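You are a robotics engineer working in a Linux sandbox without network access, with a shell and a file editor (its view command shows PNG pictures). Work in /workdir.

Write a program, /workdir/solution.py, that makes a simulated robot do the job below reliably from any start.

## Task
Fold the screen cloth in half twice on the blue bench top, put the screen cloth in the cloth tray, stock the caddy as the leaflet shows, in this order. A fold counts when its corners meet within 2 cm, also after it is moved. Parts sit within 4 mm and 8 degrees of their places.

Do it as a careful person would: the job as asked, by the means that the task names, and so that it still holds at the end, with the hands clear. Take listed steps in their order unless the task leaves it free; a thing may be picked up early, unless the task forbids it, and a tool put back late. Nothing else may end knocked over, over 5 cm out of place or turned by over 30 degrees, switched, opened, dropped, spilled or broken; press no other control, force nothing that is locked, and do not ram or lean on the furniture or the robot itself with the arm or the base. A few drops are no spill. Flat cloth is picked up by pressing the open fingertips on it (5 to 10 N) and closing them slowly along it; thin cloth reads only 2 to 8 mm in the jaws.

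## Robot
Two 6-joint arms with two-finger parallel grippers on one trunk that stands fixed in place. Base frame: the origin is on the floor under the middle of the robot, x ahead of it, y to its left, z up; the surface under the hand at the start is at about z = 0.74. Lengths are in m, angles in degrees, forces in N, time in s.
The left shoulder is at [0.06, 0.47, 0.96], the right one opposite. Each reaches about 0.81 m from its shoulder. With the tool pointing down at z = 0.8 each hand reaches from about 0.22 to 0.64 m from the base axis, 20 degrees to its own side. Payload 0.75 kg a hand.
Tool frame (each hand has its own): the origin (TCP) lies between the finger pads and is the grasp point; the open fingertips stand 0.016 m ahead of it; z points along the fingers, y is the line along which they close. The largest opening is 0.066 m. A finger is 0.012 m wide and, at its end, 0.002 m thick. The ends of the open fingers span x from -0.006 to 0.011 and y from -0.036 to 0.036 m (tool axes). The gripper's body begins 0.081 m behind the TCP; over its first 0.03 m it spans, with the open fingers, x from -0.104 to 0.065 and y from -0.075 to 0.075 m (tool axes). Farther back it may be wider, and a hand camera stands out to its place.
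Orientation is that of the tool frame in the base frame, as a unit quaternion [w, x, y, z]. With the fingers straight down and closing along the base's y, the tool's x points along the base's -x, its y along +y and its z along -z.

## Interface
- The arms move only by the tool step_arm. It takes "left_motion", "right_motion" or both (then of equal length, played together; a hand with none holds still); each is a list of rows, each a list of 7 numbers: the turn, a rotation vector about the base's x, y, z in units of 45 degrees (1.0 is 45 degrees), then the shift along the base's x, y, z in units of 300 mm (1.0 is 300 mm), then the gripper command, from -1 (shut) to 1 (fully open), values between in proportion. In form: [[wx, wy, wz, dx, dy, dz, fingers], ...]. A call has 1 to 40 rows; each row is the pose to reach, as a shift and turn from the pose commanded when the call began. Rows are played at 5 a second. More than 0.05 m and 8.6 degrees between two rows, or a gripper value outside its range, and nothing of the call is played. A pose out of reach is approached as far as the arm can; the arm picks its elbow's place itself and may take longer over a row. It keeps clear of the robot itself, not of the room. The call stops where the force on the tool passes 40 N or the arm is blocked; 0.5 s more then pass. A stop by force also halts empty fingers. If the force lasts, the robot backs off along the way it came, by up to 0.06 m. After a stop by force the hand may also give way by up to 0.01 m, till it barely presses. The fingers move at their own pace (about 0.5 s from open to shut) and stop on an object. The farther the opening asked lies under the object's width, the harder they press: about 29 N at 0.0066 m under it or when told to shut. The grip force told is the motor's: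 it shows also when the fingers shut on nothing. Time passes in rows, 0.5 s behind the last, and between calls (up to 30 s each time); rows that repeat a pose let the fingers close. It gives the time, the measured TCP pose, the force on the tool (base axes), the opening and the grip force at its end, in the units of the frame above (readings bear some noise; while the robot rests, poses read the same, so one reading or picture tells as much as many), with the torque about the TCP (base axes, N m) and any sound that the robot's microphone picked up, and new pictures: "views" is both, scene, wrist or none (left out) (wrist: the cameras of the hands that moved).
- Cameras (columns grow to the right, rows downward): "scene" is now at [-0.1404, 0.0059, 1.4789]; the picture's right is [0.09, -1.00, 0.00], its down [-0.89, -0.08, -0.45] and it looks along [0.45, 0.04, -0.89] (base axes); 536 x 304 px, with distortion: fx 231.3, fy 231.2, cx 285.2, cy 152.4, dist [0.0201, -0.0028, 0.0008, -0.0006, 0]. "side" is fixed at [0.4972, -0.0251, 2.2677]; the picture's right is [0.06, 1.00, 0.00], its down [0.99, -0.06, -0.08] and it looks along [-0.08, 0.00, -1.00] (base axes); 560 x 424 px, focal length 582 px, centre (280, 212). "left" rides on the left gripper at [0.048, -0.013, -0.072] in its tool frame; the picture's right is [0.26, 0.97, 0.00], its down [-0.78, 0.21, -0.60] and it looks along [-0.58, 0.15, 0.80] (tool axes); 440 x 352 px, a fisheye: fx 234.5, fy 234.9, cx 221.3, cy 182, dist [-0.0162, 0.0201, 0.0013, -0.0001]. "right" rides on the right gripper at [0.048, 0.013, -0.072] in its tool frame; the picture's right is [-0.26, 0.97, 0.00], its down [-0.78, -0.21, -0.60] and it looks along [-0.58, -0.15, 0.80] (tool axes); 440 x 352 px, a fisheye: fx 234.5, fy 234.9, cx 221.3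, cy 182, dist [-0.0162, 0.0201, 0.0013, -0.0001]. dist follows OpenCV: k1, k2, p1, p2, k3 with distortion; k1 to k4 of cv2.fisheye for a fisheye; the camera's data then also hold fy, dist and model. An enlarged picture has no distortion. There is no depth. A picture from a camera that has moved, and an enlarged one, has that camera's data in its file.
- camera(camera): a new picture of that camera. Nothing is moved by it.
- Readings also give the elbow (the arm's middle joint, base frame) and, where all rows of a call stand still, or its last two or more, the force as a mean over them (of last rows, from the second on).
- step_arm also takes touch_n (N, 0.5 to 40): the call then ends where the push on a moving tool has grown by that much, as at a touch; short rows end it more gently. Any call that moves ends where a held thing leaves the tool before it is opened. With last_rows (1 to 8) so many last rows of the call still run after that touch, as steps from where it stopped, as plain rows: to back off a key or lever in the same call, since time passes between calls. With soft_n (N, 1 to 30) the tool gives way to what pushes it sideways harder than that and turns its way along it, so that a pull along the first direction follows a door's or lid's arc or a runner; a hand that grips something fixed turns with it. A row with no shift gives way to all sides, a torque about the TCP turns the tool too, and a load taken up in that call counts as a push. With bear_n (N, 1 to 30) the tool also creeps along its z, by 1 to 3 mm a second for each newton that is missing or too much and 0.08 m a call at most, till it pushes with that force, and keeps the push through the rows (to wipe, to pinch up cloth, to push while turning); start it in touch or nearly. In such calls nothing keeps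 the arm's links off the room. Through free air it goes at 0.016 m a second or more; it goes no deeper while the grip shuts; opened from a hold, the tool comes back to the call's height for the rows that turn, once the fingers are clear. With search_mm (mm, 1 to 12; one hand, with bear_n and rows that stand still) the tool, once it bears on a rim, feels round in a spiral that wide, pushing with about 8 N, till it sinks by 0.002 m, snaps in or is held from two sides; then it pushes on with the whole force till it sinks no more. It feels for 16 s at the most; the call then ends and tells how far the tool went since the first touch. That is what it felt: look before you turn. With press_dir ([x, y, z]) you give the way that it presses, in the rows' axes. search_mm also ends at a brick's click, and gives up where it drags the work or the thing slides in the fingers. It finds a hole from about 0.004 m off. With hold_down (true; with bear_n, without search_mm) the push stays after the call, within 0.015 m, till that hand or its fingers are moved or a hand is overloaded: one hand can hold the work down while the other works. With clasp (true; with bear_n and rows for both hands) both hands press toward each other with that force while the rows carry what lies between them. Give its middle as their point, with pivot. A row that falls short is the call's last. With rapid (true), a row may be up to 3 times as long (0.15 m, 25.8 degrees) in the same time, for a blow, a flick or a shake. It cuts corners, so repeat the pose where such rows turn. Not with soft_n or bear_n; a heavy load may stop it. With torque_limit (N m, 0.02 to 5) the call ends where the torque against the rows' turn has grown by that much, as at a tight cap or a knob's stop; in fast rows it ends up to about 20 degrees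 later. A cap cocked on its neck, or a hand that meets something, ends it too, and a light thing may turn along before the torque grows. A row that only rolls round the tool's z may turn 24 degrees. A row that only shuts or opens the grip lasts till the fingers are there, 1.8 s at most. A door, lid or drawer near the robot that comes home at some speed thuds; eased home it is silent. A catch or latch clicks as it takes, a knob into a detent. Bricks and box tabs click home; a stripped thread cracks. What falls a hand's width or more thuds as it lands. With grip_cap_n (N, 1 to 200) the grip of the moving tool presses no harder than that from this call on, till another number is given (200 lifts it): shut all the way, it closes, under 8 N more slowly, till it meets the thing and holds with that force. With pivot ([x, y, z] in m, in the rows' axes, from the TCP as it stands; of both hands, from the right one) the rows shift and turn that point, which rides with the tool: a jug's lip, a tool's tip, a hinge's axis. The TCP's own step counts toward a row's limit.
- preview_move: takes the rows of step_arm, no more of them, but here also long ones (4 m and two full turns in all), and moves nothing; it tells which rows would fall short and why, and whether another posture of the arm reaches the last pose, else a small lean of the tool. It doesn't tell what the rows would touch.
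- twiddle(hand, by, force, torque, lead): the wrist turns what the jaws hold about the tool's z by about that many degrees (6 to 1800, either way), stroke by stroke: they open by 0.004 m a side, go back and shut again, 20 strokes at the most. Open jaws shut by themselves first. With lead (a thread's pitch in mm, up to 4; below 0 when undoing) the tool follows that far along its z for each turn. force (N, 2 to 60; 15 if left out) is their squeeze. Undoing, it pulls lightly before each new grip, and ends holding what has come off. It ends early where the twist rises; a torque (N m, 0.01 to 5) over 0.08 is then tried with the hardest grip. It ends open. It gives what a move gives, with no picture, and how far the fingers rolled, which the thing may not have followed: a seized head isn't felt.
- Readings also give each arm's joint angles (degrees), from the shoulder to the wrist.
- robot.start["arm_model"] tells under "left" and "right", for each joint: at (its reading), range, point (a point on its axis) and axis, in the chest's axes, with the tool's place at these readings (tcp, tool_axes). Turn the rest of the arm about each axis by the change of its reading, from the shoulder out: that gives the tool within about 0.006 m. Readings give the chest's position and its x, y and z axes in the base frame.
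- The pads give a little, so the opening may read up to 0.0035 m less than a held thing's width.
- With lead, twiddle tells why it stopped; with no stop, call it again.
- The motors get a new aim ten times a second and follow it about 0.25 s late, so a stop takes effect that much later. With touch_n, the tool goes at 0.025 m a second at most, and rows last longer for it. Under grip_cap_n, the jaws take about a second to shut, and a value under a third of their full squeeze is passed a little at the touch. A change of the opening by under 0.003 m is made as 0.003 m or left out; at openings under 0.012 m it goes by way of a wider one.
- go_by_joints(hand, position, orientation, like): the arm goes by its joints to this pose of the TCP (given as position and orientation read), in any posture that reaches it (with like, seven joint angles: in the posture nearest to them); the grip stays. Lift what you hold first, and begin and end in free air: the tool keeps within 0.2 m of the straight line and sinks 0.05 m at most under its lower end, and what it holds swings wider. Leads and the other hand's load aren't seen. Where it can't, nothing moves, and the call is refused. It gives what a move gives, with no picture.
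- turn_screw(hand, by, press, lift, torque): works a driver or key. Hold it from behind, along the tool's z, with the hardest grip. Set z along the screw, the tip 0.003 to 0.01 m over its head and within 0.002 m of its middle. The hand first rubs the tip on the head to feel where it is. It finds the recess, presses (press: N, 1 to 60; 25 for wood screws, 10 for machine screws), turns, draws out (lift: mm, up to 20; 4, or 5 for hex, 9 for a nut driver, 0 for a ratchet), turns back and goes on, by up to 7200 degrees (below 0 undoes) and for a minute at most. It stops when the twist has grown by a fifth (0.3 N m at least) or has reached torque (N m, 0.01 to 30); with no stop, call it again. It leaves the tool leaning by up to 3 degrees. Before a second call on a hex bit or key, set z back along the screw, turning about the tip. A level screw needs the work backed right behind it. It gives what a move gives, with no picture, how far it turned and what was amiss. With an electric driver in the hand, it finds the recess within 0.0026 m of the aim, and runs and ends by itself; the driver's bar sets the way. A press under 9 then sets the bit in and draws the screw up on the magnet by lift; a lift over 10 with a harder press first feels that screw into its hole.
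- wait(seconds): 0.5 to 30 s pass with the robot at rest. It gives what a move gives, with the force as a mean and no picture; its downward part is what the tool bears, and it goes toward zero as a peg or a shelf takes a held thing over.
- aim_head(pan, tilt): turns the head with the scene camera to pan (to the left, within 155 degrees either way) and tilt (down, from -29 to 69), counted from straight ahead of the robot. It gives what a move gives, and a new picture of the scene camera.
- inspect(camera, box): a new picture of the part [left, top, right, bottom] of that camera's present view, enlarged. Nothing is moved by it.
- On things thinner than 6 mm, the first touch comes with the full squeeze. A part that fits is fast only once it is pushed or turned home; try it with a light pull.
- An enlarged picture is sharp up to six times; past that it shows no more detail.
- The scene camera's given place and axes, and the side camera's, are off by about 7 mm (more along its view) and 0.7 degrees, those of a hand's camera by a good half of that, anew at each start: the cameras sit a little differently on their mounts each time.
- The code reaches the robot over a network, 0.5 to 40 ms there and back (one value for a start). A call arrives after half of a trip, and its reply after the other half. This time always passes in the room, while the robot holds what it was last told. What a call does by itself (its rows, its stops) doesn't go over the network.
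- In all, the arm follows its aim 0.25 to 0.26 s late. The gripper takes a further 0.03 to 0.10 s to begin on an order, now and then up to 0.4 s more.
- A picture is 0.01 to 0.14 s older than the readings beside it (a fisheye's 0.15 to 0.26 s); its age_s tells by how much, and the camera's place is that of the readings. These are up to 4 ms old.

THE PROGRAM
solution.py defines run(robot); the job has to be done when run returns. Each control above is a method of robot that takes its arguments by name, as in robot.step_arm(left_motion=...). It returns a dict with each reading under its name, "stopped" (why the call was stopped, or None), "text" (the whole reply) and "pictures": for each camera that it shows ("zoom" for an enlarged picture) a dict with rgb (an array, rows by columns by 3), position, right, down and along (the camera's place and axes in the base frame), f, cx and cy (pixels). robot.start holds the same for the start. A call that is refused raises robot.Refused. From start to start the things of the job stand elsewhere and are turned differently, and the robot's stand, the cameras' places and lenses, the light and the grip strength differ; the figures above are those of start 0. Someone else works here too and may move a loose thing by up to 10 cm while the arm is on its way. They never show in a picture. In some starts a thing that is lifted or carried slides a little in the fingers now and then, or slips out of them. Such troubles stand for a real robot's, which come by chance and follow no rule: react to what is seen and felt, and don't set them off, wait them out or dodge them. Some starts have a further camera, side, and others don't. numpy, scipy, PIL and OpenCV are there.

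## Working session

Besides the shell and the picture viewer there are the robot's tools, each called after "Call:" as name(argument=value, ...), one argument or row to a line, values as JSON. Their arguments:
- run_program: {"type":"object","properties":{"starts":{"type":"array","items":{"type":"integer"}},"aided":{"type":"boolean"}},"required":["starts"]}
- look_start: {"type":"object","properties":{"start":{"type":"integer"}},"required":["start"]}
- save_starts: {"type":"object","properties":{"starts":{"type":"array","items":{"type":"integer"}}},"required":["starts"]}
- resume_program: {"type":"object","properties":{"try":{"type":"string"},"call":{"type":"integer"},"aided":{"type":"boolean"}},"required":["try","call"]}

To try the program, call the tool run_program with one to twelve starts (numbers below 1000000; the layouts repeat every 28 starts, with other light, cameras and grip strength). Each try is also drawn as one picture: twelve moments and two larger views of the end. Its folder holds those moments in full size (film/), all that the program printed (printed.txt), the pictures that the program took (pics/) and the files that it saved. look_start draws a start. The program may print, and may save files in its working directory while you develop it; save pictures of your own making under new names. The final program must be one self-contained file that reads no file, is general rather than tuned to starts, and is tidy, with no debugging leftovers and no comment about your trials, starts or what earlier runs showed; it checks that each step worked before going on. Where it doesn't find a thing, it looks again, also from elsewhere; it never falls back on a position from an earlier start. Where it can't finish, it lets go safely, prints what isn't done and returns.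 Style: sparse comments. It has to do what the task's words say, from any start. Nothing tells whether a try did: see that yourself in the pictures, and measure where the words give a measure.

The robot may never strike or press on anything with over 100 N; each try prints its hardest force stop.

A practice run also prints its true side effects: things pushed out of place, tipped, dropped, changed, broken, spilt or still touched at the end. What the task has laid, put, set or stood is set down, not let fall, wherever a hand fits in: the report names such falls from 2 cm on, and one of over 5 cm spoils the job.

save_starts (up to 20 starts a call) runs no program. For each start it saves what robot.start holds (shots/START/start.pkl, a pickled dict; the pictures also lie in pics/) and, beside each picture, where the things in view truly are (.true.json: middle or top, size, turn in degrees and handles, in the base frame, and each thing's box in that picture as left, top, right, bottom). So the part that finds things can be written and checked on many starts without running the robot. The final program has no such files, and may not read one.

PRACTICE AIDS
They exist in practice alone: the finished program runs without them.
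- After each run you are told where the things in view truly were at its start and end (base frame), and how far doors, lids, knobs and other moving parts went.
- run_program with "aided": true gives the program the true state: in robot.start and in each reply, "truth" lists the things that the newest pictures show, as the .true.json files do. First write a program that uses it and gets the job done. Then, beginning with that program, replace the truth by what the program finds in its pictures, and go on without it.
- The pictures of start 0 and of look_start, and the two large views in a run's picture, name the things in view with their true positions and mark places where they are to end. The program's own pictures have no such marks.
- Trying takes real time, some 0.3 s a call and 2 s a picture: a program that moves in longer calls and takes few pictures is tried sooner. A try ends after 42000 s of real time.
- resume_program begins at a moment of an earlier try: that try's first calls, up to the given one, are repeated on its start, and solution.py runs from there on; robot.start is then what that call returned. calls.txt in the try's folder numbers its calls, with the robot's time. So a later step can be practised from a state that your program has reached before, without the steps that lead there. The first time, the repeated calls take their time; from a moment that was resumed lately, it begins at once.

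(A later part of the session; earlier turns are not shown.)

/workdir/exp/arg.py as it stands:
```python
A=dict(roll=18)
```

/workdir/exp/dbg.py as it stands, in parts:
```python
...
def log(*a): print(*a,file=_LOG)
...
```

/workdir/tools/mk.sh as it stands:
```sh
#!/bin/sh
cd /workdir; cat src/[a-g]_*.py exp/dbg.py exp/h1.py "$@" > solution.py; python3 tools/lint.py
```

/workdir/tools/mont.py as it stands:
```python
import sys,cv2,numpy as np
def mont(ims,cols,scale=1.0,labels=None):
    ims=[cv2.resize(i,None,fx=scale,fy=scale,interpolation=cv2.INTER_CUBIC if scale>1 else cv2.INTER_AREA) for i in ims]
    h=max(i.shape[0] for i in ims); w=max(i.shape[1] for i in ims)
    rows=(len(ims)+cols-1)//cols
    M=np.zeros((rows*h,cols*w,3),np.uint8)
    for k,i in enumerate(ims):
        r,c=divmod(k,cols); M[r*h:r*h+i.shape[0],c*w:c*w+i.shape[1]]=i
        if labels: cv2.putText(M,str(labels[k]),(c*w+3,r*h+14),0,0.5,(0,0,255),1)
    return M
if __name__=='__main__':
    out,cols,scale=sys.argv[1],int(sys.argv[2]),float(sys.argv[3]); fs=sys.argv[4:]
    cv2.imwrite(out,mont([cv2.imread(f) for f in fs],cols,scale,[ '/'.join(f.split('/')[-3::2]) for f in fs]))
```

```bash
cd /workdir && cat exp/e83.py; cat tools/tk2.py; cat src/b_rig.py
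```

```text
FROM=A.get('src') or ('241' if START>=473 else '238')
def say(rig,frame,tag):
    rig.zoom(around(frame.xy(0.0),0.2)); Q=tc(rig); L=np.c_[frame.local(world(rig)(Q)),Q[:,2]-0.741]; p=tip_of(rig.pose('left')); p=np.r_[frame.local(p),p[2]-BENCH]
    if tag=='land': Z[:]=p,L[2],L[3]
    log('T %-6s#%d'%(tag,rig.robot.n),'gap %.1f'%(rig.gap('left')*1000),'tip',((p-Z[0])*1000).round(1),'Fz',rig.reading['left_force'][2],'c2,c1',mm([L[2]-Z[1],L[1]-Z[1]]),'c0-c3',mm([L[0]-L[3]]),'c3',mm([L[3]-Z[2]]))
    rig.wrist('left',[150,40,290,180])
Z=[]
def pinch_open_corner(rig, frame, corner, gap, loose=0.013, light=A.get('light',0.005)):
    go(rig, {"left": open_corner(rig, frame, corner[0] + 0.015, corner[1] - 0.005, 0.05)}, {"left": gap}, rest=2, grip_cap_n=200)
    seen = corner_near(rim_in(rig.wrist("left"), frame), corner, -U)
    corner = corner if seen is None else seen
    straddle(rig, frame, open_corner, corner[0], corner[1] - INSET, -1, gap, 2.7, 8)
    say(rig,frame,'land')
    close_by(rig, frame.u, gap, (gap - loose) / 2, lead=0.004, till=loose)
    say(rig,frame,'loose')
    pose = raised(rig.pose("left"), 0.003)
    rig.move({"left": pose}, pace=0.002)
    say(rig,frame,'up')
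    rig.move({"left": pose + [*0.004 * frame.u, 0, 0, 0, 0]}, {"left": light}, pace=0.002, rest=5, grip_cap_n=4)
    say(rig,frame,'light')
    if rig.gap("left") > 0.0083:
        rig.grip({"left": light}, rest=3, grip_cap_n=20)
        say(rig,frame,'firm')
    if rig.gap("left") > 0.0083:
        rig.grip({"left": rig.gap("left") + 0.006}, rest=1)
        rig.grip({"left": 0.0}, rest=2, grip_cap_n=200)
        say(rig,frame,'again')
    s, t = frame.local(tip_of(rig.pose("left"))) - [0.005, 0]
    for _ in range(3):
        if rig.move({"left": open_corner(rig, frame, s + 0.014, t, 0.028)}, pace=0.01):
            break
    say(rig,frame,'lift')
    rig.grip({"left": 0.0}, rest=4, grip_cap_n=20)
    say(rig,frame,'grip')
    return corner, np.array([s, t])
def run(robot):
    rig,bench,frame,near=restore(robot,'strip')
    pinch_open_corner(rig,frame,near,0.04)
import sys,re,glob
for r in sys.argv[1:]:
  for d in sorted(glob.glob(f'/workdir/runs/{r}_*')):
    t=open(d+'/log.txt').read()
    if 'C take' not in t and 'N lifted' not in t: continue
    t=t[t.index('C f1'):]; t=t.split('C far')[0]; out=d[-3:]
    for l in t.split('\n'):
        w=l.split(); P=re.findall(r'\(([^)]*)\)',l)
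        if l.startswith('C f1'): out+=' (%s)'%P[1]+(' '+w[-1] if w[-1][-1]!=']' and w[-1]!='0.0' else '')
        elif l.startswith('N land'): out+=' L'+' '.join(w[-3:])
        elif l[:4] in('N cl','N fi','N ag','N li'): out+=' '+w[1][0]+w[3]
        elif l.startswith('C take'): out+=' LOST' if float(w[-1])>0.4 else ' ok'
        if l[:4]=='N li': out+=' |'
    print(out)
class Arm:
    JOINTS = [0, 1, 3, 4, 5, 6]
    REACH = 0.592
    SAG = np.radians([0, -3.0, -1.27, -2.0, -0.95, 0])
    STICK = np.radians([[0.18, 0.33, 0.21, 0.16, 0.23, 0.21], [0, 1.82, 0.84, 0, 0, 0]])

    def __init__(self, start, hand):
        model, chest = start["arm_model"][hand], np.array(start["chest position"])
        self.home = np.radians(model["at"])[self.JOINTS]
        self.range = np.radians(model["range"])[self.JOINTS] + [0.025, -0.025]
        self.points = np.array(model["point"])[self.JOINTS] + chest
        self.dirs = unit(np.array(model["axis"])[self.JOINTS])
        self.tcp = np.array(model["tcp"]) + chest
        self.tool = Rotation.from_matrix(np.array(model["tool_axes"]).T).as_matrix()
        self.shoulder = self.points[1].copy()
        self.hand_length = norm(self.tcp - self.points[4])
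        self.aim, self.doubt = None, 0.0
        self.order = float(np.clip(start[hand + "_finger_gap"], 0, FULL_GAP))

    def chain(self, q):
        R, t, points, dirs = np.eye(3), np.zeros(3), [], []
        for point, axis, angle in zip(self.points, self.dirs, q - self.home):
            points.append(R @ point + t)
            dirs.append(R @ axis)
            Q = turn(dirs[-1] * angle)
            R, t = Q @ R, Q @ (t - points[-1]) + points[-1]
        return R @ self.tcp + t, R @ self.tool, np.array(points), np.array(dirs)

    def forward(self, q):
        return self.chain(q)[:2]

    def inverse(self, p, R, q, reach=REACH + 0.012):
        wrist = p - R[:, 2] * self.hand_length - self.points[1]
        p = p - unit(wrist) * max(0.0, norm(wrist) - reach)
        for _ in range(40):
            here, now, points, dirs = self.chain(q)
            miss = np.r_[p - here, turn_of(R @ now.T)]
            if np.abs(miss).max() < 2e-5:
                break
            J = np.c_[np.cross(dirs, here - points), dirs].T
            step = np.linalg.solve(J.T @ J + 1e-6 * np.eye(6), J.T @ miss)
            q = q + step / max(1.0, np.abs(step).max() / 0.3)
        return q

    def band(self, q):
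        """A joint rests while its aim leads it by its sag, give or take its friction; both grow with the lever."""
        tcp, _, points, dirs = self.chain(q)
        lever = (np.cross(UP, np.array([tcp, points[4], points[4], tcp, tcp, tcp]) - points) * dirs).sum(1)
        return self.SAG * lever, self.STICK[0] + self.STICK[1] * np.abs(lever)

    def aimed(self, q):
        return self.inverse(*self.aim, q)

    def guess_aim(self, q, sagged):
        self.aim, self.doubt = self.forward(q + sagged * self.band(q)[0]), 4.0

    def learn_aim(self, q, expected):
        """Corrects the reckoned aim by how far the joints are from where they should have come to rest."""
        limit = np.radians(0.4 + self.doubt)
        gain = self.doubt / (self.doubt + 1)
        self.aim = self.forward(self.aimed(q) + gain * np.clip(q - expected, -limit, limit))
        self.doubt = gain + 0.03

    def stretch(self, pose):
        return norm(pose[:3] - axes(pose)[:, 2] * self.hand_length - self.shoulder)

    def outward(self, xy):
        return bearing(np.asarray(xy)[..., :2] - self.shoulder[:2])

    def unwound(self, pose):
        """The same pose, its heading counted the way that the wrist can roll to it."""
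        pose = np.array(pose, float)
        out = self.outward(pose)
        pose[3] = out + wrap(pose[3] - out)
        return pose


class Calibration:
    """Errors of the scene camera, the joints and the hand cameras, fitted to all that was seen."""
    SPAN = {"scene": slice(0, 6), "left": slice(6, 21), "right": slice(21, 36)}
    HAND_SPREAD = np.r_[[0.005] * 3, np.radians([0.4] * 3 + [1.5, 1, 1, 3, 3, 2]), [0.008] * 3]
    SPREAD = np.r_[[0.009] * 3, np.radians([0.7] * 3), HAND_SPREAD, HAND_SPREAD]

    def __init__(self, arms):
        self.arms, self.x, self.terms = arms, np.zeros(36), []

    def joint_error(self, hand, x=None):
        x = (self.x if x is None else x)[self.SPAN[hand]]
        arm = self.arms[hand]
        return x[6:12], x[12:] + arm.tcp - arm.forward(arm.home + x[6:12])[0]

    def carried(self, hand, q, p, R, x=None):
        """Where something truly is that the readings at joints q put at p, R."""
        offset, shift = self.joint_error(hand, x)
        (a, A), (b, B) = self.arms[hand].forward(q), self.arms[hand].forward(q + offset)
        return B @ A.T @ (p - a) + b + shift, B @ A.T @ R

    def mounted(self, view, x):
        (p, R), error = view.given, x[self.SPAN[view.owner]]
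        return p + R @ error[:3], R @ turn(error[3:6])

    def camera(self, view, x):
        p, R = self.mounted(view, x)
        return (p, R) if view.owner == "scene" else self.carried(view.owner, view.q, p, R, x)

    def place(self, view):
        view.p, view.R = self.camera(view, self.x)
        if view.owner != "scene":
            view.tool = self.carried(view.owner, view.q, *view.read_tool)
        return view

    def add_tips(self, view, tips, pixels):
        p, R = view.read_tool
        points, rays = p + tips @ R.T, view.rays(pixels)

        def miss(x):
            c, C = self.mounted(view, x)
            return np.cross(unit((points - c) @ C), rays)[:, :2].ravel() / 0.004
        self.terms.append(((view.owner,), miss))

    def add_shared(self, view, pixels, scene, scene_pixels, z, spread, across=None):
        """Points on a level that both views show; with across, only that direction is known."""
        rays, scene_rays = view.rays(pixels), scene.rays(scene_pixels)

        def miss(x):
            d = meet_level(*self.camera(view, x), rays, z) - meet_level(*self.camera(scene, x), scene_rays, z)
            return (d.ravel() if across is None else (d * across).sum(1)) / spread
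        self.terms.append(((view.owner, "scene"), miss))

    def solve(self, rounds=4):
        for _ in range(rounds):
            H, g = np.eye(36), self.x / self.SPREAD
            for owners, miss in self.terms:
                r = miss(self.x)
                J = np.zeros((len(r), 36))
                for i in np.concatenate([np.arange(36)[self.SPAN[o]] for o in owners]):
                    x = self.x.copy()
                    x[i] += 1e-3 * self.SPREAD[i]
                    J[:, i] = (miss(x) - r) / 1e-3
                w = 1 / (1 + (r / 1.5) ** 2)
                H, g = H + J.T @ (J * w[:, None]), g + J.T @ (r * w)
            self.x = self.x - np.linalg.solve(H, g) * self.SPREAD
        for hand, arm in self.arms.items():
            arm.shoulder = arm.points[1] + self.joint_error(hand)[1]


class Rig:
    """The robot in calibrated poses, with the sag and friction of its joints made up for."""

    def __init__(self, robot):
        self.robot, self.reading = robot, dict(robot.start)
        self.arms = {hand: Arm(robot.start, hand) for hand in HANDS}
        self.calibration = Calibration(self.arms)
        self.whole, self.head = View(robot.start["pictures"]["scene"], "scene"), None
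        for hand, arm in self.arms.items():
            arm.guess_aim(self.joints(hand), 0.8)

    def take(self, reply):
        self.reading.update(reply)
        return reply

    def read_tool(self, hand):
        w, x, y, z = self.reading[hand + "_orientation"]
        return np.array(self.reading[hand + "_position"]), Rotation.from_quat([x, y, z, w]).as_matrix()

    def joints(self, hand):
        rough = np.radians(self.reading[hand + "_joint angles"])[Arm.JOINTS]
        return self.arms[hand].inverse(*self.read_tool(hand), rough)

    def pose(self, hand):
        true = self.calibration.carried(hand, self.joints(hand), *self.read_tool(hand))
        return self.arms[hand].unwound(pose_of(*true))

    def gap(self, hand):
        return self.reading[hand + "_finger_gap"]

    def aim_head(self, pan, tilt):
        if self.head != (pan, tilt):
            self.head = pan, tilt
            self.whole = View(self.take(self.robot.aim_head(pan=pan, tilt=tilt))["pictures"]["scene"], "scene")

    def scene(self):
        self.whole = View(self.robot.camera(camera="scene")["pictures"]["scene"], "scene")
        return self.calibration.place(self.whole)

    def zoom(self, points):
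        """An enlarged scene picture that holds these points."""
        pixels = self.calibration.place(self.whole).pixel(np.reshape(points, (-1, 3)))
        size = self.whole.size
        half = size / 2 * np.clip(((np.ptp(pixels, axis=0) + 6) / size).max(), 1 / 6, 1)
        middle = np.clip((pixels.min(0) + pixels.max(0)) / 2, half, size - half)
        box = [int(v) for v in np.r_[middle - half, middle + half]]
        return self.calibration.place(View(self.robot.inspect(camera="scene", box=box)["pictures"]["zoom"], "scene"))

    def wrist(self, hand, box=None):
        if box is None:
            view = View(self.robot.camera(camera=hand)["pictures"][hand], hand)
        else:
            view = View(self.robot.inspect(camera=hand, box=[int(v) for v in box])["pictures"]["zoom"], hand)
        view.q, view.read_tool, view.gap = self.joints(hand), self.read_tool(hand), self.gap(hand)
        return self.calibration.place(view)

    def send(self, steps, **options):
        """Plays rows of turn (radians), shift and opening, keeping track of the aims; False if they were cut short."""
        motions = {hand + "_motion": np.c_[rows[:, :3] / (np.pi / 4), rows[:, 3:6] / 0.3,
                                           np.clip(2 * rows[:, 6] / FULL_GAP - 1, -1, 1)].tolist() for hand, rows in steps.items()}
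        reply = self.take(self.robot.step_arm(**motions, **options))
        short = "approached as far as" in reply["text"]
        for hand, arm in self.arms.items():
            if hand in steps:
                last = steps[hand][-1]
                arm.aim, arm.order = (arm.aim[0] + last[3:6], turn(last[:3]) @ arm.aim[1]), last[6]
            if reply["stopped"] or short and hand in steps:
                arm.guess_aim(self.joints(hand), 0 if reply["stopped"] else 1)
        return not (reply["stopped"] or short)

    def move(self, paths, gaps=None, pace=0.03, rest=1, **options):
        """Leads each hand through its poses, all in step; False if the way was cut short."""
        paths = {h: np.array([self.pose(h)] + [self.arms[h].unwound(p) for p in np.reshape(path, (-1, 6))])
                 for h, path in paths.items()}
        spans = np.max([[norm(np.diff(p[:, :3], axis=0)), norm(np.diff(p[:, 3:], axis=0)) * 0.005] for p in paths.values()], axis=0)
        counts = (np.maximum(spans[0] / pace, spans[1] / 0.0275)).astype(int) + 1
        marks = np.concatenate([k + np.linspace(0, 1, n + 1)[1:] for k, n in enumerate(counts)])
        ease = [0.45, 0.13] if spans[:, -1].max() / counts[-1] > 0.009 else []
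        marks = np.r_[marks[:-1], marks[-1] - np.array(ease + [0] * (rest + 1)) / counts[-1]]
        for hand, gap in (gaps or {}).items():
            self.arms[hand].order = gap
        for part in np.array_split(marks, (len(marks) + 39) // 40):
            steps, expected = {}, {}
            for hand, path in paths.items():
                poses = np.array([np.interp(part, np.arange(len(path)), column) for column in path.T]).T
                steps[hand], expected[hand] = self.rows(hand, poses)
            if not self.send(steps, **options):
                return False
        for hand, q in expected.items():
            self.arms[hand].learn_aim(self.joints(hand), q)
        return True

    def rows(self, hand, poses):
        """Rows that bring the hand to these poses, and the joint angles that they should end in."""
        arm, q, rows = self.arms[hand], self.joints(hand), []
        offset, shift = self.calibration.joint_error(hand)
        sag, friction = arm.band(q)
        lead, expected, step = arm.aimed(q) - q - sag, q, np.zeros(6)
        for pose in poses:
            q_next = np.clip(arm.inverse(pose[:3] - shift, axes(pose), q + offset, Arm.REACH + 0.003) - offset, *arm.range.T)
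            sag, friction = arm.band(q_next)
            lead, q = np.clip(lead + 30 * (q_next - q), -friction, friction), q_next
            expected = np.clip(expected, q + lead - friction, q + lead + friction)
            p, R = arm.forward(q + sag + lead)
            change = np.r_[turn_of(R @ arm.aim[1].T @ turn(step[:3]).T), p - arm.aim[0] - step[3:]]
            change /= max(1.0, norm(change[:3]) / np.radians(8.4), norm(change[3:]) / 0.049)
            step = np.r_[turn_of(turn(change[:3]) @ turn(step[:3])), step[3:] + change[3:]]
            rows.append([*step, arm.order])
        return np.array(rows), expected

    def push(self, steps, **options):
        """Plain rows of turn (degrees), shift and opening, which keep whatever the hand bears on."""
        return self.send({hand: np.reshape(rows, (-1, 7)) * np.r_[[np.pi / 180] * 3, [1] * 4] for hand, rows in steps.items()}, **options)

    def press(self, goals, force):
        """Lowers hands that are on their way down till they bear on what lies under them; True if all do.

        The push comes from the shoulder alone, so that the fingers do not creep.
        """
        free = {hand: np.clip(self.reading[hand + "_force"][2], 2, 7) for hand in goals}
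        for _ in range(12):
            steps = {}
            for hand, goal in goals.items():
                pose, load = self.pose(hand), self.reading[hand + "_force"][2] - free[hand]
                if load < force - 1.5:
                    fall, lever = np.clip(pose[2] - goal[2], 0, 0.006) * (load < 2), pose[:3] - self.arms[hand].shoulder
                    swing = np.cross(UP, lever) / (lever[:2] @ lever[:2]) * min((force - load) / STIFFNESS * 0.8, 0.006 - fall)
                    level = np.clip(np.degrees(turn_of(axes(goal) @ axes(pose).T)) * [0.5, 0.5, 0], -0.5, 0.5)
                    steps[hand] = [*level + np.degrees(swing), *np.cross(swing, lever) - fall * UP, self.arms[hand].order]
            if not steps or not self.push(steps):
                return not steps
        return False

    def grip(self, gaps, rows=1, rest=0, **options):
        steps = {hand: np.r_[np.linspace(self.arms[hand].order, gap, rows + 1)[1:], [gap] * rest] for hand, gap in gaps.items()}
        return self.send({hand: np.c_[np.zeros((len(step), 6)), step] for hand, step in steps.items()}, **options)
```

```bash
cd /workdir && python3 tools/mont.py /tmp/m.png 3 1.2 runs/279_start530/s_062l.png runs/279_start530/s_068l.png runs/279_start530/s_077l.png runs/279_start530/s_059z.png runs/279_start530/s_070z.png runs/279_start530/s_080l.png; grep -h "N land" runs/27[89]_*/log.txt | grep None
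```

```text
N land #81 [-5.   3.5] None 2.4 2.9
N land #72 [-4.9  3.5] None 2.7 3.1
N land #67 [-5.1  4.5] None 3.5 3.1
N land #69 [-4.2  5. ] None 3.6 3.2
N land #90 [-5.6  3.8] None 4.3 3.4
N land #86 [-4.3  3.1] None 3.5 3.2
N land #84 [-4.1  2.9] None 3.9 3.1
N land #141 [-9.6 -5.2] None 1.8 -5.0
N land #67 [-6.1  5. ] None 3.7 3.0
N land #84 [-5.3  3.5] None 3.6 3.1
N land #104 [-6.6  3.6] None 3.4 3.1
N land #73 [-4.5  4.1] None 2.1 3.3
N land #66 [-4.8  4.3] None 3.2 2.8
N land #65 [-4.3  3.7] None 4.2 3.2
N land #88 [-4.5  4.4] None 3.2 3.1
N land #148 [-8.9 -4.3] None 1.8 -5.2
N land #71 [-4.3  4.4] None 2.7 2.9
N land #63 [-4.8  3.3] None 5.9 3.1
N land #103 [-4.3  4.2] None 2.0 3.0
N land #85 [-4.6  3.9] None 4.5 3.2
N land #104 [-5.4  4.6] None 4.3 2.9
N land #168 [-9.9 -4.2] None 2.4 -5.0
N land #82 [-4.8  3.1] None 4.3 3.1
N land #67 [-5.3  3.4] None 4.4 2.9
N land #68 [-5.3  3.8] None 3.3 3.0
N land #65 [-4.4  4.3] None 4.4 3.3
N land #79 [-5.6  4. ] None 4.1 3.0
N land #99 [-3.8  3. ] None 3.9 2.8
N land #66 [-5.2  5.4] None 3.9 3.0
```

View /tmp/m.png

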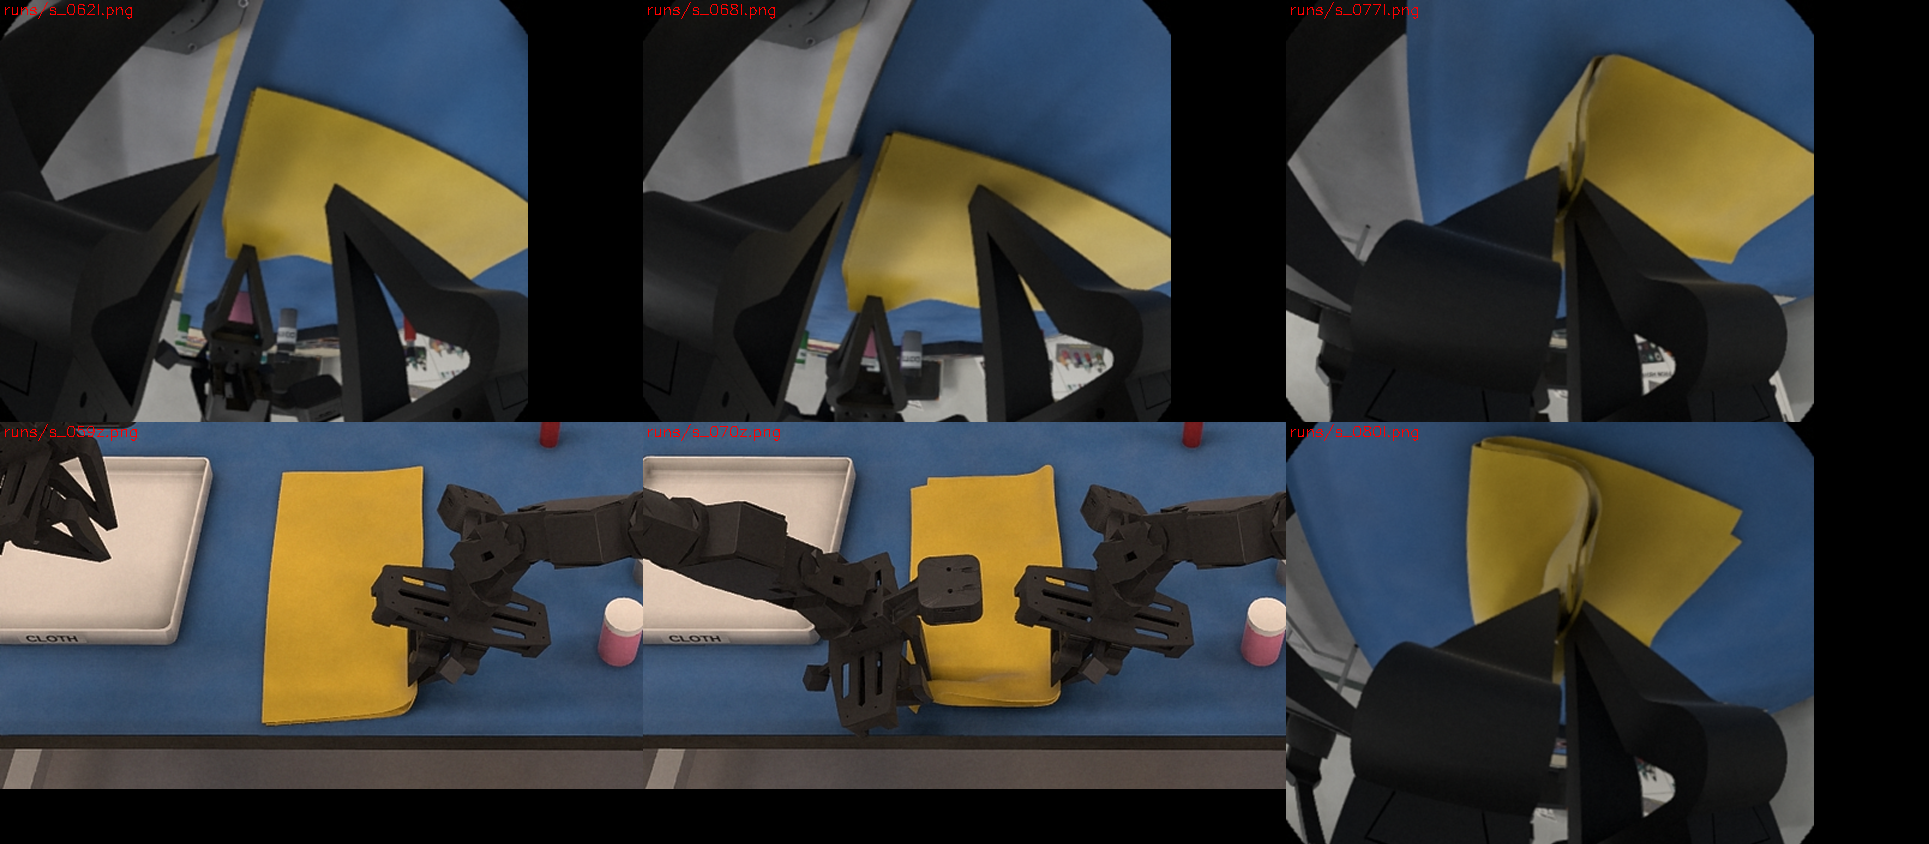

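```bash
cd /workdir && for d in runs/27[89]_*; do echo -n "${d##*start} "; grep -E "^C f1" $d/log.txt | sed 's/C f1 #[0-9]* //; s/\[.*//; s/c3,c2//' | tr '\n' '|'; grep "SAVE strip" $d/log.txt; done; sed -n 60,76p runs/279_start530/calls.txt | cut -c1-200; cat tools/arg2.sh
```

```text
430 (5 7 1) (4 9 0)  (146 64) (-152 61) |(4 8 1) (-3 7 10)  (145 65) (-127 61) 12.3|SAVE strip 72
463 (5 7 1) (5 5 2)  (146 63) (-153 62) |(4 8 0) (-4 2 11)  (144 65) (-127 63) 12.9|SAVE strip 64
474 (4 4 2) (4 9 2)  (150 60) (-149 61) |(5 5 2) (-4 5 8)  (149 60) (-125 62) 13.4|SAVE strip 59
477 (5 6 1) (4 6 2)  (146 61) (-152 63) |(4 7 1) (-3 4 10)  (143 63) (-128 62) 12.8|SAVE strip 62
480 (4 8 1) (2 4 2)  (147 62) (-151 64) |(-0 10 0) (-3 1 8)  (145 64) (-127 63) 12.8|SAVE strip 83
484 (3 10 0) (3 8 1)  (145 62) (-154 62) |(3 10 0) (-3 7 9)  (145 62) (-128 61) 13.3|SAVE strip 78
498 (5 6 1) (3 4 2)  (147 59) (-150 65) |(2 8 1) (-1 -4 28)  (146 60) (-127 64) 13.0|SAVE strip 79
504 (5 4 2) (3 6 2)  (147 60) (-150 63) |(5 4 2) (-3 3 9)  (147 60) (-125 62) 12.9|SAVE strip 75
506 (5 8 1) (4 6 2)  (152 56) (-146 63) |(2 11 -1) (-7 1 9)  (151 56) (-115 61) 12.2|(2 11 -1) (5 6 4)  (151 56) (-143 60) 0.0|(2 11 -1) (-11 8 10)  (151 56) (-115 58) 12.2|(2 11 -1) (1 7 3)  (151 56) (-143 59) 0.0|(2 10 -1) (-11 4 11)  (151 57) (-113 58) 12.9|SAVE strip 60
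511 (3 7 1) (2 4 2)  (151 54) (-147 63) |(2 8 1) (-4 2 11)  (149 55) (-124 62) 13.0|SAVE strip 64
513 (8 4 2) (7 9 2)  (146 62) (-152 61) |(4 6 1) (5 6 8)  (146 63) (-125 61) 12.4|SAVE strip 62
519 (4 6 2) (4 4 2)  (149 62) (-150 67) |(4 5 2) (-4 3 11)  (149 63) (-124 65) 12.9|SAVE strip 58
521 (4 5 1) (3 2 2)  (148 64) (-150 65) |(1 7 1) (-4 -0 12)  (147 64) (-122 64) 12.5|SAVE strip 58
522 (4 4 2) (3 2 1)  (146 61) (-152 65) |(3 5 1) (-3 -0 12)  (144 62) (-125 65) 11.4|SAVE strip 81
523 (4 6 1) (2 2 2)  (150 55) (-147 67) |(3 7 1) (-5 -0 17)  (150 55) (-120 65) 12.1|SAVE strip 62
524 (6 3 2) (5 4 2)  (149 62) (-149 66) |(6 3 2) (-3 2 12)  (149 62) (-122 62) 12.6|SAVE strip 56
525 (3 8 1) (2 4 2)  (147 58) (-152 63) |(-4 13 0) (-1 2 8)  (147 59) (-128 63) 13.0|SAVE strip 96
526 (4 8 1) (3 3 2)  (152 53) (-146 69) |(1 9 1) (-3 -0 17)  (150 55) (-123 66) 12.4|(1 9 1) (-8 2 17)  (150 55) (-131 68) 0.0|(-3 16 -1) (5 -2 4)  (149 55) (-132 70) 13.2|SAVE strip 78
527 (4 7 1) (4 8 2)  (145 65) (-154 62) |(4 8 1) (-4 7 10)  (143 68) (-126 61) 13.0|SAVE strip 75
528 (4 3 2) (2 3 2)  (146 63) (-152 64) |(1 5 1) (2 2 6)  (142 66) (-132 61) 13.1|SAVE strip 60
530 (4 5 2) (2 3 2)  (148 59) (-149 67) |(-14 17 -1) (6 7 5)  (145 61) (-137 61) 12.9|SAVE strip 60
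531 (5 5 2) (4 3 2)  (146 67) (-151 65) |(3 6 1) (-3 -1 14)  (145 68) (-124 66) 12.5|SAVE strip 58
532 (7 6 2) (4 10 1)  (141 64) (-156 57) |(6 6 1) (-5 5 19)  (141 64) (-128 57) 12.5|(6 6 1) (4 10 11)  (141 64) (-152 57) 0.0|(6 7 1) (-2 3 29)  (140 64) (-126 56) 12.9|SAVE strip 72
533 (5 3 2) (2 4 1)  (151 58) (-146 67) |(3 3 2) (-3 1 11)  (150 59) (-122 65) 12.3|SAVE strip 59
60 108.8 s step_arm
61 111.3 s step_arm
62 111.4 s camera
63 113.4 s step_arm
64 114.4 s step_arm
65 115.4 s step_arm
66 116.1 s step_arm
67 117.1 s step_arm
68 117.1 s camera
69 120.1 s step_arm
70 120.1 s inspect
71 121.8 s step_arm
72 124.0 s step_arm
73 126.1 s step_arm
74 127.0 s step_arm
75 128.6 s step_arm
76 131.6 s step_arm
#!/bin/sh
cd /workdir; echo "A=dict($2)" > exp/arg.py; tools/mk.sh exp/arg.py exp/$1.py
```

```bash
cd /workdir && ls runs | sed 's/_.*//' | uniq | tr '\n' ' '; echo; python3 tools/tk2.py 196 197 198 199 200 201 202 203 204 205 206; cat exp/e66.py; ls old
```

```text
003 004 005 006 007 008 009 010 011 012 013 014 015 016 017 018 019 020 021 022 023 024 025 026 027 028 029 030 031 032 033 034 035 036 037 038 039 040 041 042 043 044 045 046 047 048 049 050 051 052 053 054 055 056 057 058 059 060 061 062 063 064 065 066 067 068 069 070 071 072 073 074 075 076 077 078 079 080 081 082 084 085 086 087 088 089 090 091 092 093 094 095 096 097 098 099 100 101 102 103 104 105 106 107 108 109 110 111 112 113 114 115 116 117 118 119 120 121 122 123 124 125 126 127 128 129 130 131 132 133 134 135 136 137 138 139 140 141 142 143 144 145 146 147 148 149 150 151 152 153 154 155 156 157 158 159 160 161 162 163 164 165 166 167 168 169 170 171 172 173 174 175 176 177 178 179 180 181 182 183 184 185 186 187 188 189 190 191 192 193 194 195 196 197 198 199 200 201 202 203 204 205 206 207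 208 209 210 211 212 213 214 215 216 217 218 219 220 221 222 223 224 225 226 227 228 229 230 231 232 233 234 235 236 237 238 239 240 241 242 243 244 245 246 247 248 249 250 251 252 253 254 255 256 257 258 259 260 261 262 263 264 265 266 267 268 269 270 271 272 273 274 275 276 277 278 279 
413 (3 5 1) L-4.8 1.2 3.2 (-2 5 4) 12.2 c3.9 l4.1 | LOST
414 (8 2 2) LNone 4.3 3.2 (4 2 10) 13.0 c2.5 l2.5 | LOST
415 (2 5 1) LNone 3.9 3.0 (-3 3 5) 12.4 c4.7 l4.7 | LOST
416 (2 5 2) LNone 3.2 2.9 (-2 5 10) 12.9 c4.2 l4.2 | LOST
418 (3 6 2) LNone 3.1 3.1 (-3 4 11) 12.6 c7.4 l7.4 | LOST
419 (3 3 2) LNone 3.7 3.0 (-2 1 13) 11.2 c7.5 l7.5 | LOST
420 (6 8 2) L-5.7 3.5 3.1 (-2 3 15) 13.3 c2.0 l2.0 | LNone 3.4 3.0 (-2 8 25) 12.9 c2.7 l2.7 | LOST
421 (9 9 2) LNone 3.7 3.0 (-1 -1 15) 13.0 c2.9 l2.7 | LOST
422 (2 1 2) LNone 4.2 3.1 (-3 1 15) 12.6 c11.0 a11.0 l11.0 | LNone 4.3 3.2 (-2 2 5) 13.0 c6.2 l6.1 | LOST
423 (4 4 2) LNone 3.9 3.0 (1 5 28) 12.3 c3.1 l3.1 | LOST
424 (5 6 2) LNone 4.3 3.0 (-3 8 7) 11.7 c4.3 l4.3 | LOST
425 (6 8 2) L-3.7 4.4 3.2 (-3 3 25) 12.8 c2.9 l2.9 | LOST
FROM='113' if START<348 else '184' if START<388 else '185' if START<401 else '190'
def tips(rig,tag):
    v=rig.wrist('left'); p=v.pixel(tip_of(rig.pose('left'))); h=95
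    z=rig.wrist('left',[p[0]-h*1.25,max(0,p[1]-h*1.3),p[0]+h*1.25,p[1]+h*.7]); cv2.imwrite('t_%s.png'%tag,z.rgb[...,::-1].astype(np.uint8))
def run(robot):
    rig,bench,frame,corner=restore(robot,'strip')
    def tell(tag):
        rig.zoom(around(frame.xy(0.0),0.2)); Q=tc(rig)[[3,0,1,2]]; L=np.c_[frame.local(world(rig)(Q)),Q[:,2]-0.741]; p=rig.pose('left'); g=rig.gap('left')
        s=frame.local(tip_of(p)); log(tag,mm([L[1]-L[0],L[2]-L[3],L[0,:2],L[3]]),mm([s]),'z %.1f'%((tip_of(p)[2]-BENCH)*1000),p[3:].round())
        tips(rig,tag)
    F=lambda t,z,s=0.13:hanging(rig,frame,t,z,2*s)['left']
    go(rig,{'left':[open_corner(rig, frame, -0.07, 0.17, 0.16),hanging(rig, frame, 0.12, 0.15, 0.2)["left"],F(-0.05,0.08),F(-0.05,0.025)]},{'left':0.0},rest=2); tell('0')
    go(rig,{'left':[F(-0.045,0.008),F(-0.062,0.007)]},pace=0.005); tell('1')
    go(rig,{'left':[F(-0.075,0.006)]},pace=0.004); tell('2')
    rig.press({'left':F(-0.075,0.002)},4); tell('3')
    rig.push({'left':[[0,0,0,*at(-frame.v*0.002*k,0),0] for k in (1,2,3,4,5,5)]}); tell('4')
    go(rig,{'left':raised(rig.pose('left'),0.02)},pace=0.008,rest=2); tell('5')
f_cloth_050.py
f_cloth_069.py
f_cloth_197.py
f_cloth_220.py
f_cloth_237.py
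f_cloth_251.py
src_045
src_074
src_081
```

```bash
cd /workdir && cat > tools/tap.py <<'E'
import sys,re,glob,numpy as np
P=lambda l:np.array([[int(x) for x in p.split()] for p in re.findall(r'\(([^)]*)\)',l)])
B=lambda l:[np.array([float(x) for x in p.split()]) for p in re.findall(r'\[([^]]*)\]',l)]
rows=[]
for r in sys.argv[1:]:
  for d in sorted(glob.glob(f'/workdir/runs/{r}_*')):
    A=open(d+'/log.txt').read().splitlines()
    L=[l for l in A if l.startswith('C ')]
    i=[i for i,l in enumerate(L) if l.startswith('C f2')]
    if not i or not L[i[0]+2].startswith('C first'): continue
    i=i[0]; f2,t1,fi,t2=L[i:i+4]; rim,dt=B(fi); fin=rim+dt-4-P(fi)[3][:2]
    far=B([l for l in L if l.startswith('C far')][0]); 
    g=[l for l in A if l.startswith('N lifted')][-1].split()[-1]
    tf=[l for l in L if l.startswith('C first')][-1]
    rows.append((P(t2)[2][2],r,d[-3:],'g',g,'c2',P(f2)[2],P(t1)[2],P(t2)[2],'c1',P(t2)[1],'fin-c2',(fin-P(t2)[2][:2]).round(),'T',P(tf)[2]))
for r in sorted(rows,key=lambda r:r[0]): print(*r[1:])
E
python3 tools/tap.py 238 241 278 279
```

```text
241 477 g 2.6 c2 [-14   3   8] [-15   3   8] [-14   4   6] c1 [-5 11 11] fin-c2 [-3. -3.] T [-10   4   6]
279 526 g 4.1 c2 [10 -1 12] [12 -3 13] [8 2 6] c1 [19  1  9] fin-c2 [ 1. -9.] T [1 4 9]
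241 484 g 3.1 c2 [-7 -1 15] [-6  1 10] [-7  3  7] c1 [ 2 10 12] fin-c2 [-3. -5.] T [-9  7  9]
278 513 g 2.5 c2 [11 -5 10] [12 -6  9] [12 -4  7] c1 [17  3  0] fin-c2 [-6. -6.] T [4 6 7]
238 463 g 0.0 c2 [-2  1 18] [ 3  1 15] [ 5 -2  8] c1 [8 1 4] fin-c2 [-7. -2.] T [-7  6  8]
241 474 g 2.5 c2 [-14   0   8] [-14   0   8] [-13   1   8] c1 [1 5 3] fin-c2 [-4. -5.] T [-12  22   9]
279 522 g 4.6 c2 [ 4 -4 18] [ 5 -3 16] [ 8 -6  9] c1 [12  1  7] fin-c2 [-7. -1.] T [ 0 -5 14]
238 470 g 0.0 c2 [ 4  6 18] [ 6  7 16] [11  5 10] c1 [13  9  9] fin-c2 [-10.  -4.] T [11  3 15]
241 476 g 2.8 c2 [-10   0  19] [ 1  3 10] [ 1  3 10] c1 [9 4 3] fin-c2 [-4. -1.] T [-9  6 10]
238 460 g 0.0 c2 [ 7  2 16] [ 7  3 15] [ 9  2 11] c1 [12  4 11] fin-c2 [-7. -4.] T [-4 10 11]
241 483 g 3.6 c2 [-1  7 15] [ 2  9 11] [ 3  8 11] c1 [13  9  5] fin-c2 [-6. -4.] T [ 3 14 13]
241 475 g 6.1 c2 [ 4  3 17] [ 6  3 15] [ 7  4 12] c1 [12  6 11] fin-c2 [-5. -5.] T [12  7 13]
278 463 g 3.6 c2 [ 1  3 18] [ 3  4 15] [ 6  5 12] c1 [14  9  9] fin-c2 [-7. -6.] T [-8  9 14]
279 532 g 3.0 c2 [-2  0 16] [ 1  1 12] [ 1  1 12] c1 [13  4  3] fin-c2 [-4. -4.] T [-7  4 13]
238 468 g 0.0 c2 [-1  1 18] [ 5  1 14] [ 5  2 13] c1 [11  7  3] fin-c2 [-5. -1.] T [ 1  2 12]
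279 521 g 4.2 c2 [-11   2  20] [ 3  2 16] [ 5  3 13] c1 [ 9  8 10] fin-c2 [-7. -6.] T [-9  8 13]
238 467 g 0.0 c2 [-2  2 19] [ 5  5 15] [ 5  4 14] c1 [12  6 10] fin-c2 [-4. -3.] T [-11  11  15]
241 482 g 4.0 c2 [-2 -4 19] [ 2 -2 15] [ 2 -2 14] c1 [ 7  6 14] fin-c2 [-4. -4.] T [-4  2 16]
279 525 g 4.6 c2 [-12   5  21] [-4  8 15] [-4  8 14] c1 [ 5 10 10] fin-c2 [-4. -4.] T [-10   9  16]
279 528 g 5.0 c2 [-5 -2 21] [ 1 -2 15] [ 1 -1 14] c1 [ 6  0 11] fin-c2 [-4. -4.] T [-5  1 14]
279 531 g 7.7 c2 [-4  1 20] [ 2  1 15] [ 2  2 14] c1 [11  1  9] fin-c2 [-4. -5.] T [-3  2 16]
279 533 g 4.2 c2 [-7 -1 19] [-2  0 15] [-2  1 14] c1 [ 7  3 11] fin-c2 [-7. -6.] T [-9  3 15]
238 430 g 0.0 c2 [-2 -2 21] [ 5  0 16] [ 6  0 15] c1 [12  5 10] fin-c2 [-5. -4.] T [-4  0 17]
238 431 g 0.0 c2 [-4  1 20] [ 1  2 16] [ 1  3 15] c1 [ 6  4 12] fin-c2 [-6. -6.] T [-9  7 17]
238 459 g 0.0 c2 [-8  1 20] [-4  4 15] [-4  4 15] c1 [ 4  7 12] fin-c2 [-5. -5.] T [-13   6  16]
238 466 g 0.0 c2 [-8  4 20] [-2  6 15] [-2  7 15] c1 [ 4  9 12] fin-c2 [-6. -7.] T [-14  12  16]
238 471 g 0.0 c2 [-137  -48   15] [-137  -48   15] [-136  -49   15] c1 [10 -2 11] fin-c2 [136.  44.] T [-130  -69   15]
238 472 g 0.0 c2 [-4  1 19] [ 0  2 15] [ 0  2 15] c1 [ 7  3 10] fin-c2 [-4. -6.] T [-2  1 16]
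241 478 g 3.0 c2 [-7  0 21] [ 0  1 15] [ 0  1 15] c1 [6 3 3] fin-c2 [-5. -4.] T [-2  1 16]
241 479 g 4.7 c2 [-3 -6 20] [ 4 -5 15] [ 4 -5 15] c1 [ 9  1 12] fin-c2 [-5. -5.] T [-3 -3 16]
241 481 g 7.5 c2 [-1 -4 19] [ 2 -3 16] [ 2 -3 15] c1 [ 8  0 10] fin-c2 [-5. -4.] T [ 9 -5 15]
278 484 g 4.2 c2 [-2 -6 22] [ 5 -4 17] [ 6 -3 15] c1 [12  2 12] fin-c2 [-5. -6.] T [ 0 -2 18]
278 498 g 3.0 c2 [-6 -3 21] [ 0 -2 15] [ 0 -2 15] c1 [8 0 3] fin-c2 [-3. -6.] T [-10   1  17]
278 511 g 4.3 c2 [-3 -3 21] [ 1  0 15] [ 2  1 15] c1 [ 9  3 12] fin-c2 [-5. -6.] T [-10   3  17]
278 519 g 7.1 c2 [-2 -3 20] [ 6 -2 15] [ 7 -3 15] c1 [13  2  8] fin-c2 [-6. -4.] T [ 0 -7 17]
279 530 g 4.1 c2 [-5  2 21] [ 1  4 16] [ 3  4 15] c1 [13  7  8] fin-c2 [-6. -4.] T [-9  4 16]
238 469 g 0.0 c2 [-6  2 21] [ 1  3 17] [ 1  3 16] c1 [10  8  3] fin-c2 [-2. -4.] T [-4  3 17]
241 480 g 3.1 c2 [-5 -7 21] [ 4 -7 17] [ 4 -6 16] c1 [11  0  7] fin-c2 [-6. -5.] T [ 0  0 17]
278 477 g 4.3 c2 [-10  -8  21] [ 1 -6 17] [ 1 -6 16] c1 [12  2 13] fin-c2 [-6. -6.] T [-4  1 17]
278 480 g 4.7 c2 [-9 -2 24] [ 1  0 17] [ 2  0 16] c1 [ 6  4 13] fin-c2 [-7. -5.] T [-10   2  17]
279 523 g 3.1 c2 [-7 -4 21] [ 2 -4 16] [ 3 -3 16] c1 [16 -3  5] fin-c2 [-7. -3.] T [-6  1 16]
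278 430 g 5.4 c2 [-3 -8 19] [ 0 -7 18] [ 1 -7 17] c1 [10  2 15] fin-c2 [-8. -0.] T [-8 -3 17]
278 504 g 5.1 c2 [  1 -10  22] [ 1 -8 20] [ 6 -8 18] c1 [12 -3 13] fin-c2 [-9. -4.] T [ 0 -9 18]
279 527 g 3.8 c2 [-25   5  11] [-9  4 19] [-5  5 19] c1 [10  7 16] fin-c2 [-9. -4.] T [-17   6  19]
278 474 g 4.6 c2 [-6 -8 23] [ 3 -7 20] [ 3 -7 20] c1 [ 8 -1 16] fin-c2 [-7. -3.] T [-6 -7 20]
279 524 g 5.6 c2 [ 0  2 20] [ 2  2 20] [ 4  4 20] c1 [13  6  9] fin-c2 [-7. -2.] T [10  6 19]
278 506 g 2.5 c2 [-13  -5  22] [-13  -6  22] [-13  -6  22] c1 [21 -7 11] fin-c2 [22.  2.] T [5 6 2]
```

```bash
cd /workdir && ls runs/279_start524/s_1[0-4]*l.png; grep "C seen" runs/278_start474/log.txt runs/279_start528/log.txt runs/278_start504/log.txt| cut -c1-90; ls runs/278_start474/s_1[0-2]*l.png runs/279_start528/s_1[01]*l.png runs/278_start504/s_1[123]*l.png
```

```text
runs/279_start524/s_107l.png
runs/279_start524/s_108l.png
runs/279_start524/s_117l.png
runs/279_start524/s_122l.png
runs/279_start524/s_137l.png
runs/279_start524/s_138l.png
runs/279_start524/s_147l.png
runs/279_start524/s_148l.png
runs/278_start474/log.txt:C seen #111 (4 5 2) (8 -1 16) (3 -7 20) max 22 top 21 c3 (149 60
runs/278_start474/log.txt:C seen #151 (2 4 2) (6 -6 12) (-4 -7 16) max 19 top 28 c3 (70 60
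runs/279_start528/log.txt:C seen #109 (1 5 1) (6 0 11) (1 -1 14) max 14 top 20 c3 (142 66 
runs/279_start528/log.txt:C seen #149 (2 3 2) (4 -0 11) (-5 1 14) max 15 top 21 c3 (72 67 
runs/278_start504/log.txt:C seen #127 (5 4 2) (12 -3 13) (6 -8 18) max 21 top 24 c3 (147 6
runs/278_start504/log.txt:C seen #167 (3 3 2) (6 -8 11) (1 -9 15) max 18 top 28 c3 (63 65 
runs/278_start474/s_101l.png
runs/278_start474/s_102l.png
runs/278_start474/s_110l.png
runs/278_start474/s_111l.png
runs/278_start474/s_120l.png
runs/278_start474/s_125l.png
runs/278_start504/s_115l.png
runs/278_start504/s_116l.png
runs/278_start504/s_126l.png
runs/278_start504/s_127l.png
runs/278_start504/s_136l.png
runs/279_start528/s_100l.png
runs/279_start528/s_108l.png
runs/279_start528/s_109l.png
runs/279_start528/s_118l.png
```

```bash
cd /workdir && python3 tools/mont.py /tmp/m.png 4 1.0 runs/279_start524/s_107l.png runs/278_start474/s_110l.png runs/278_start504/s_126l.png runs/279_start528/s_108l.png runs/279_start524/s_108l.png runs/278_start474/s_111l.png runs/278_start504/s_127l.png runs/279_start528/s_109l.png
```

```text
(no output)
```

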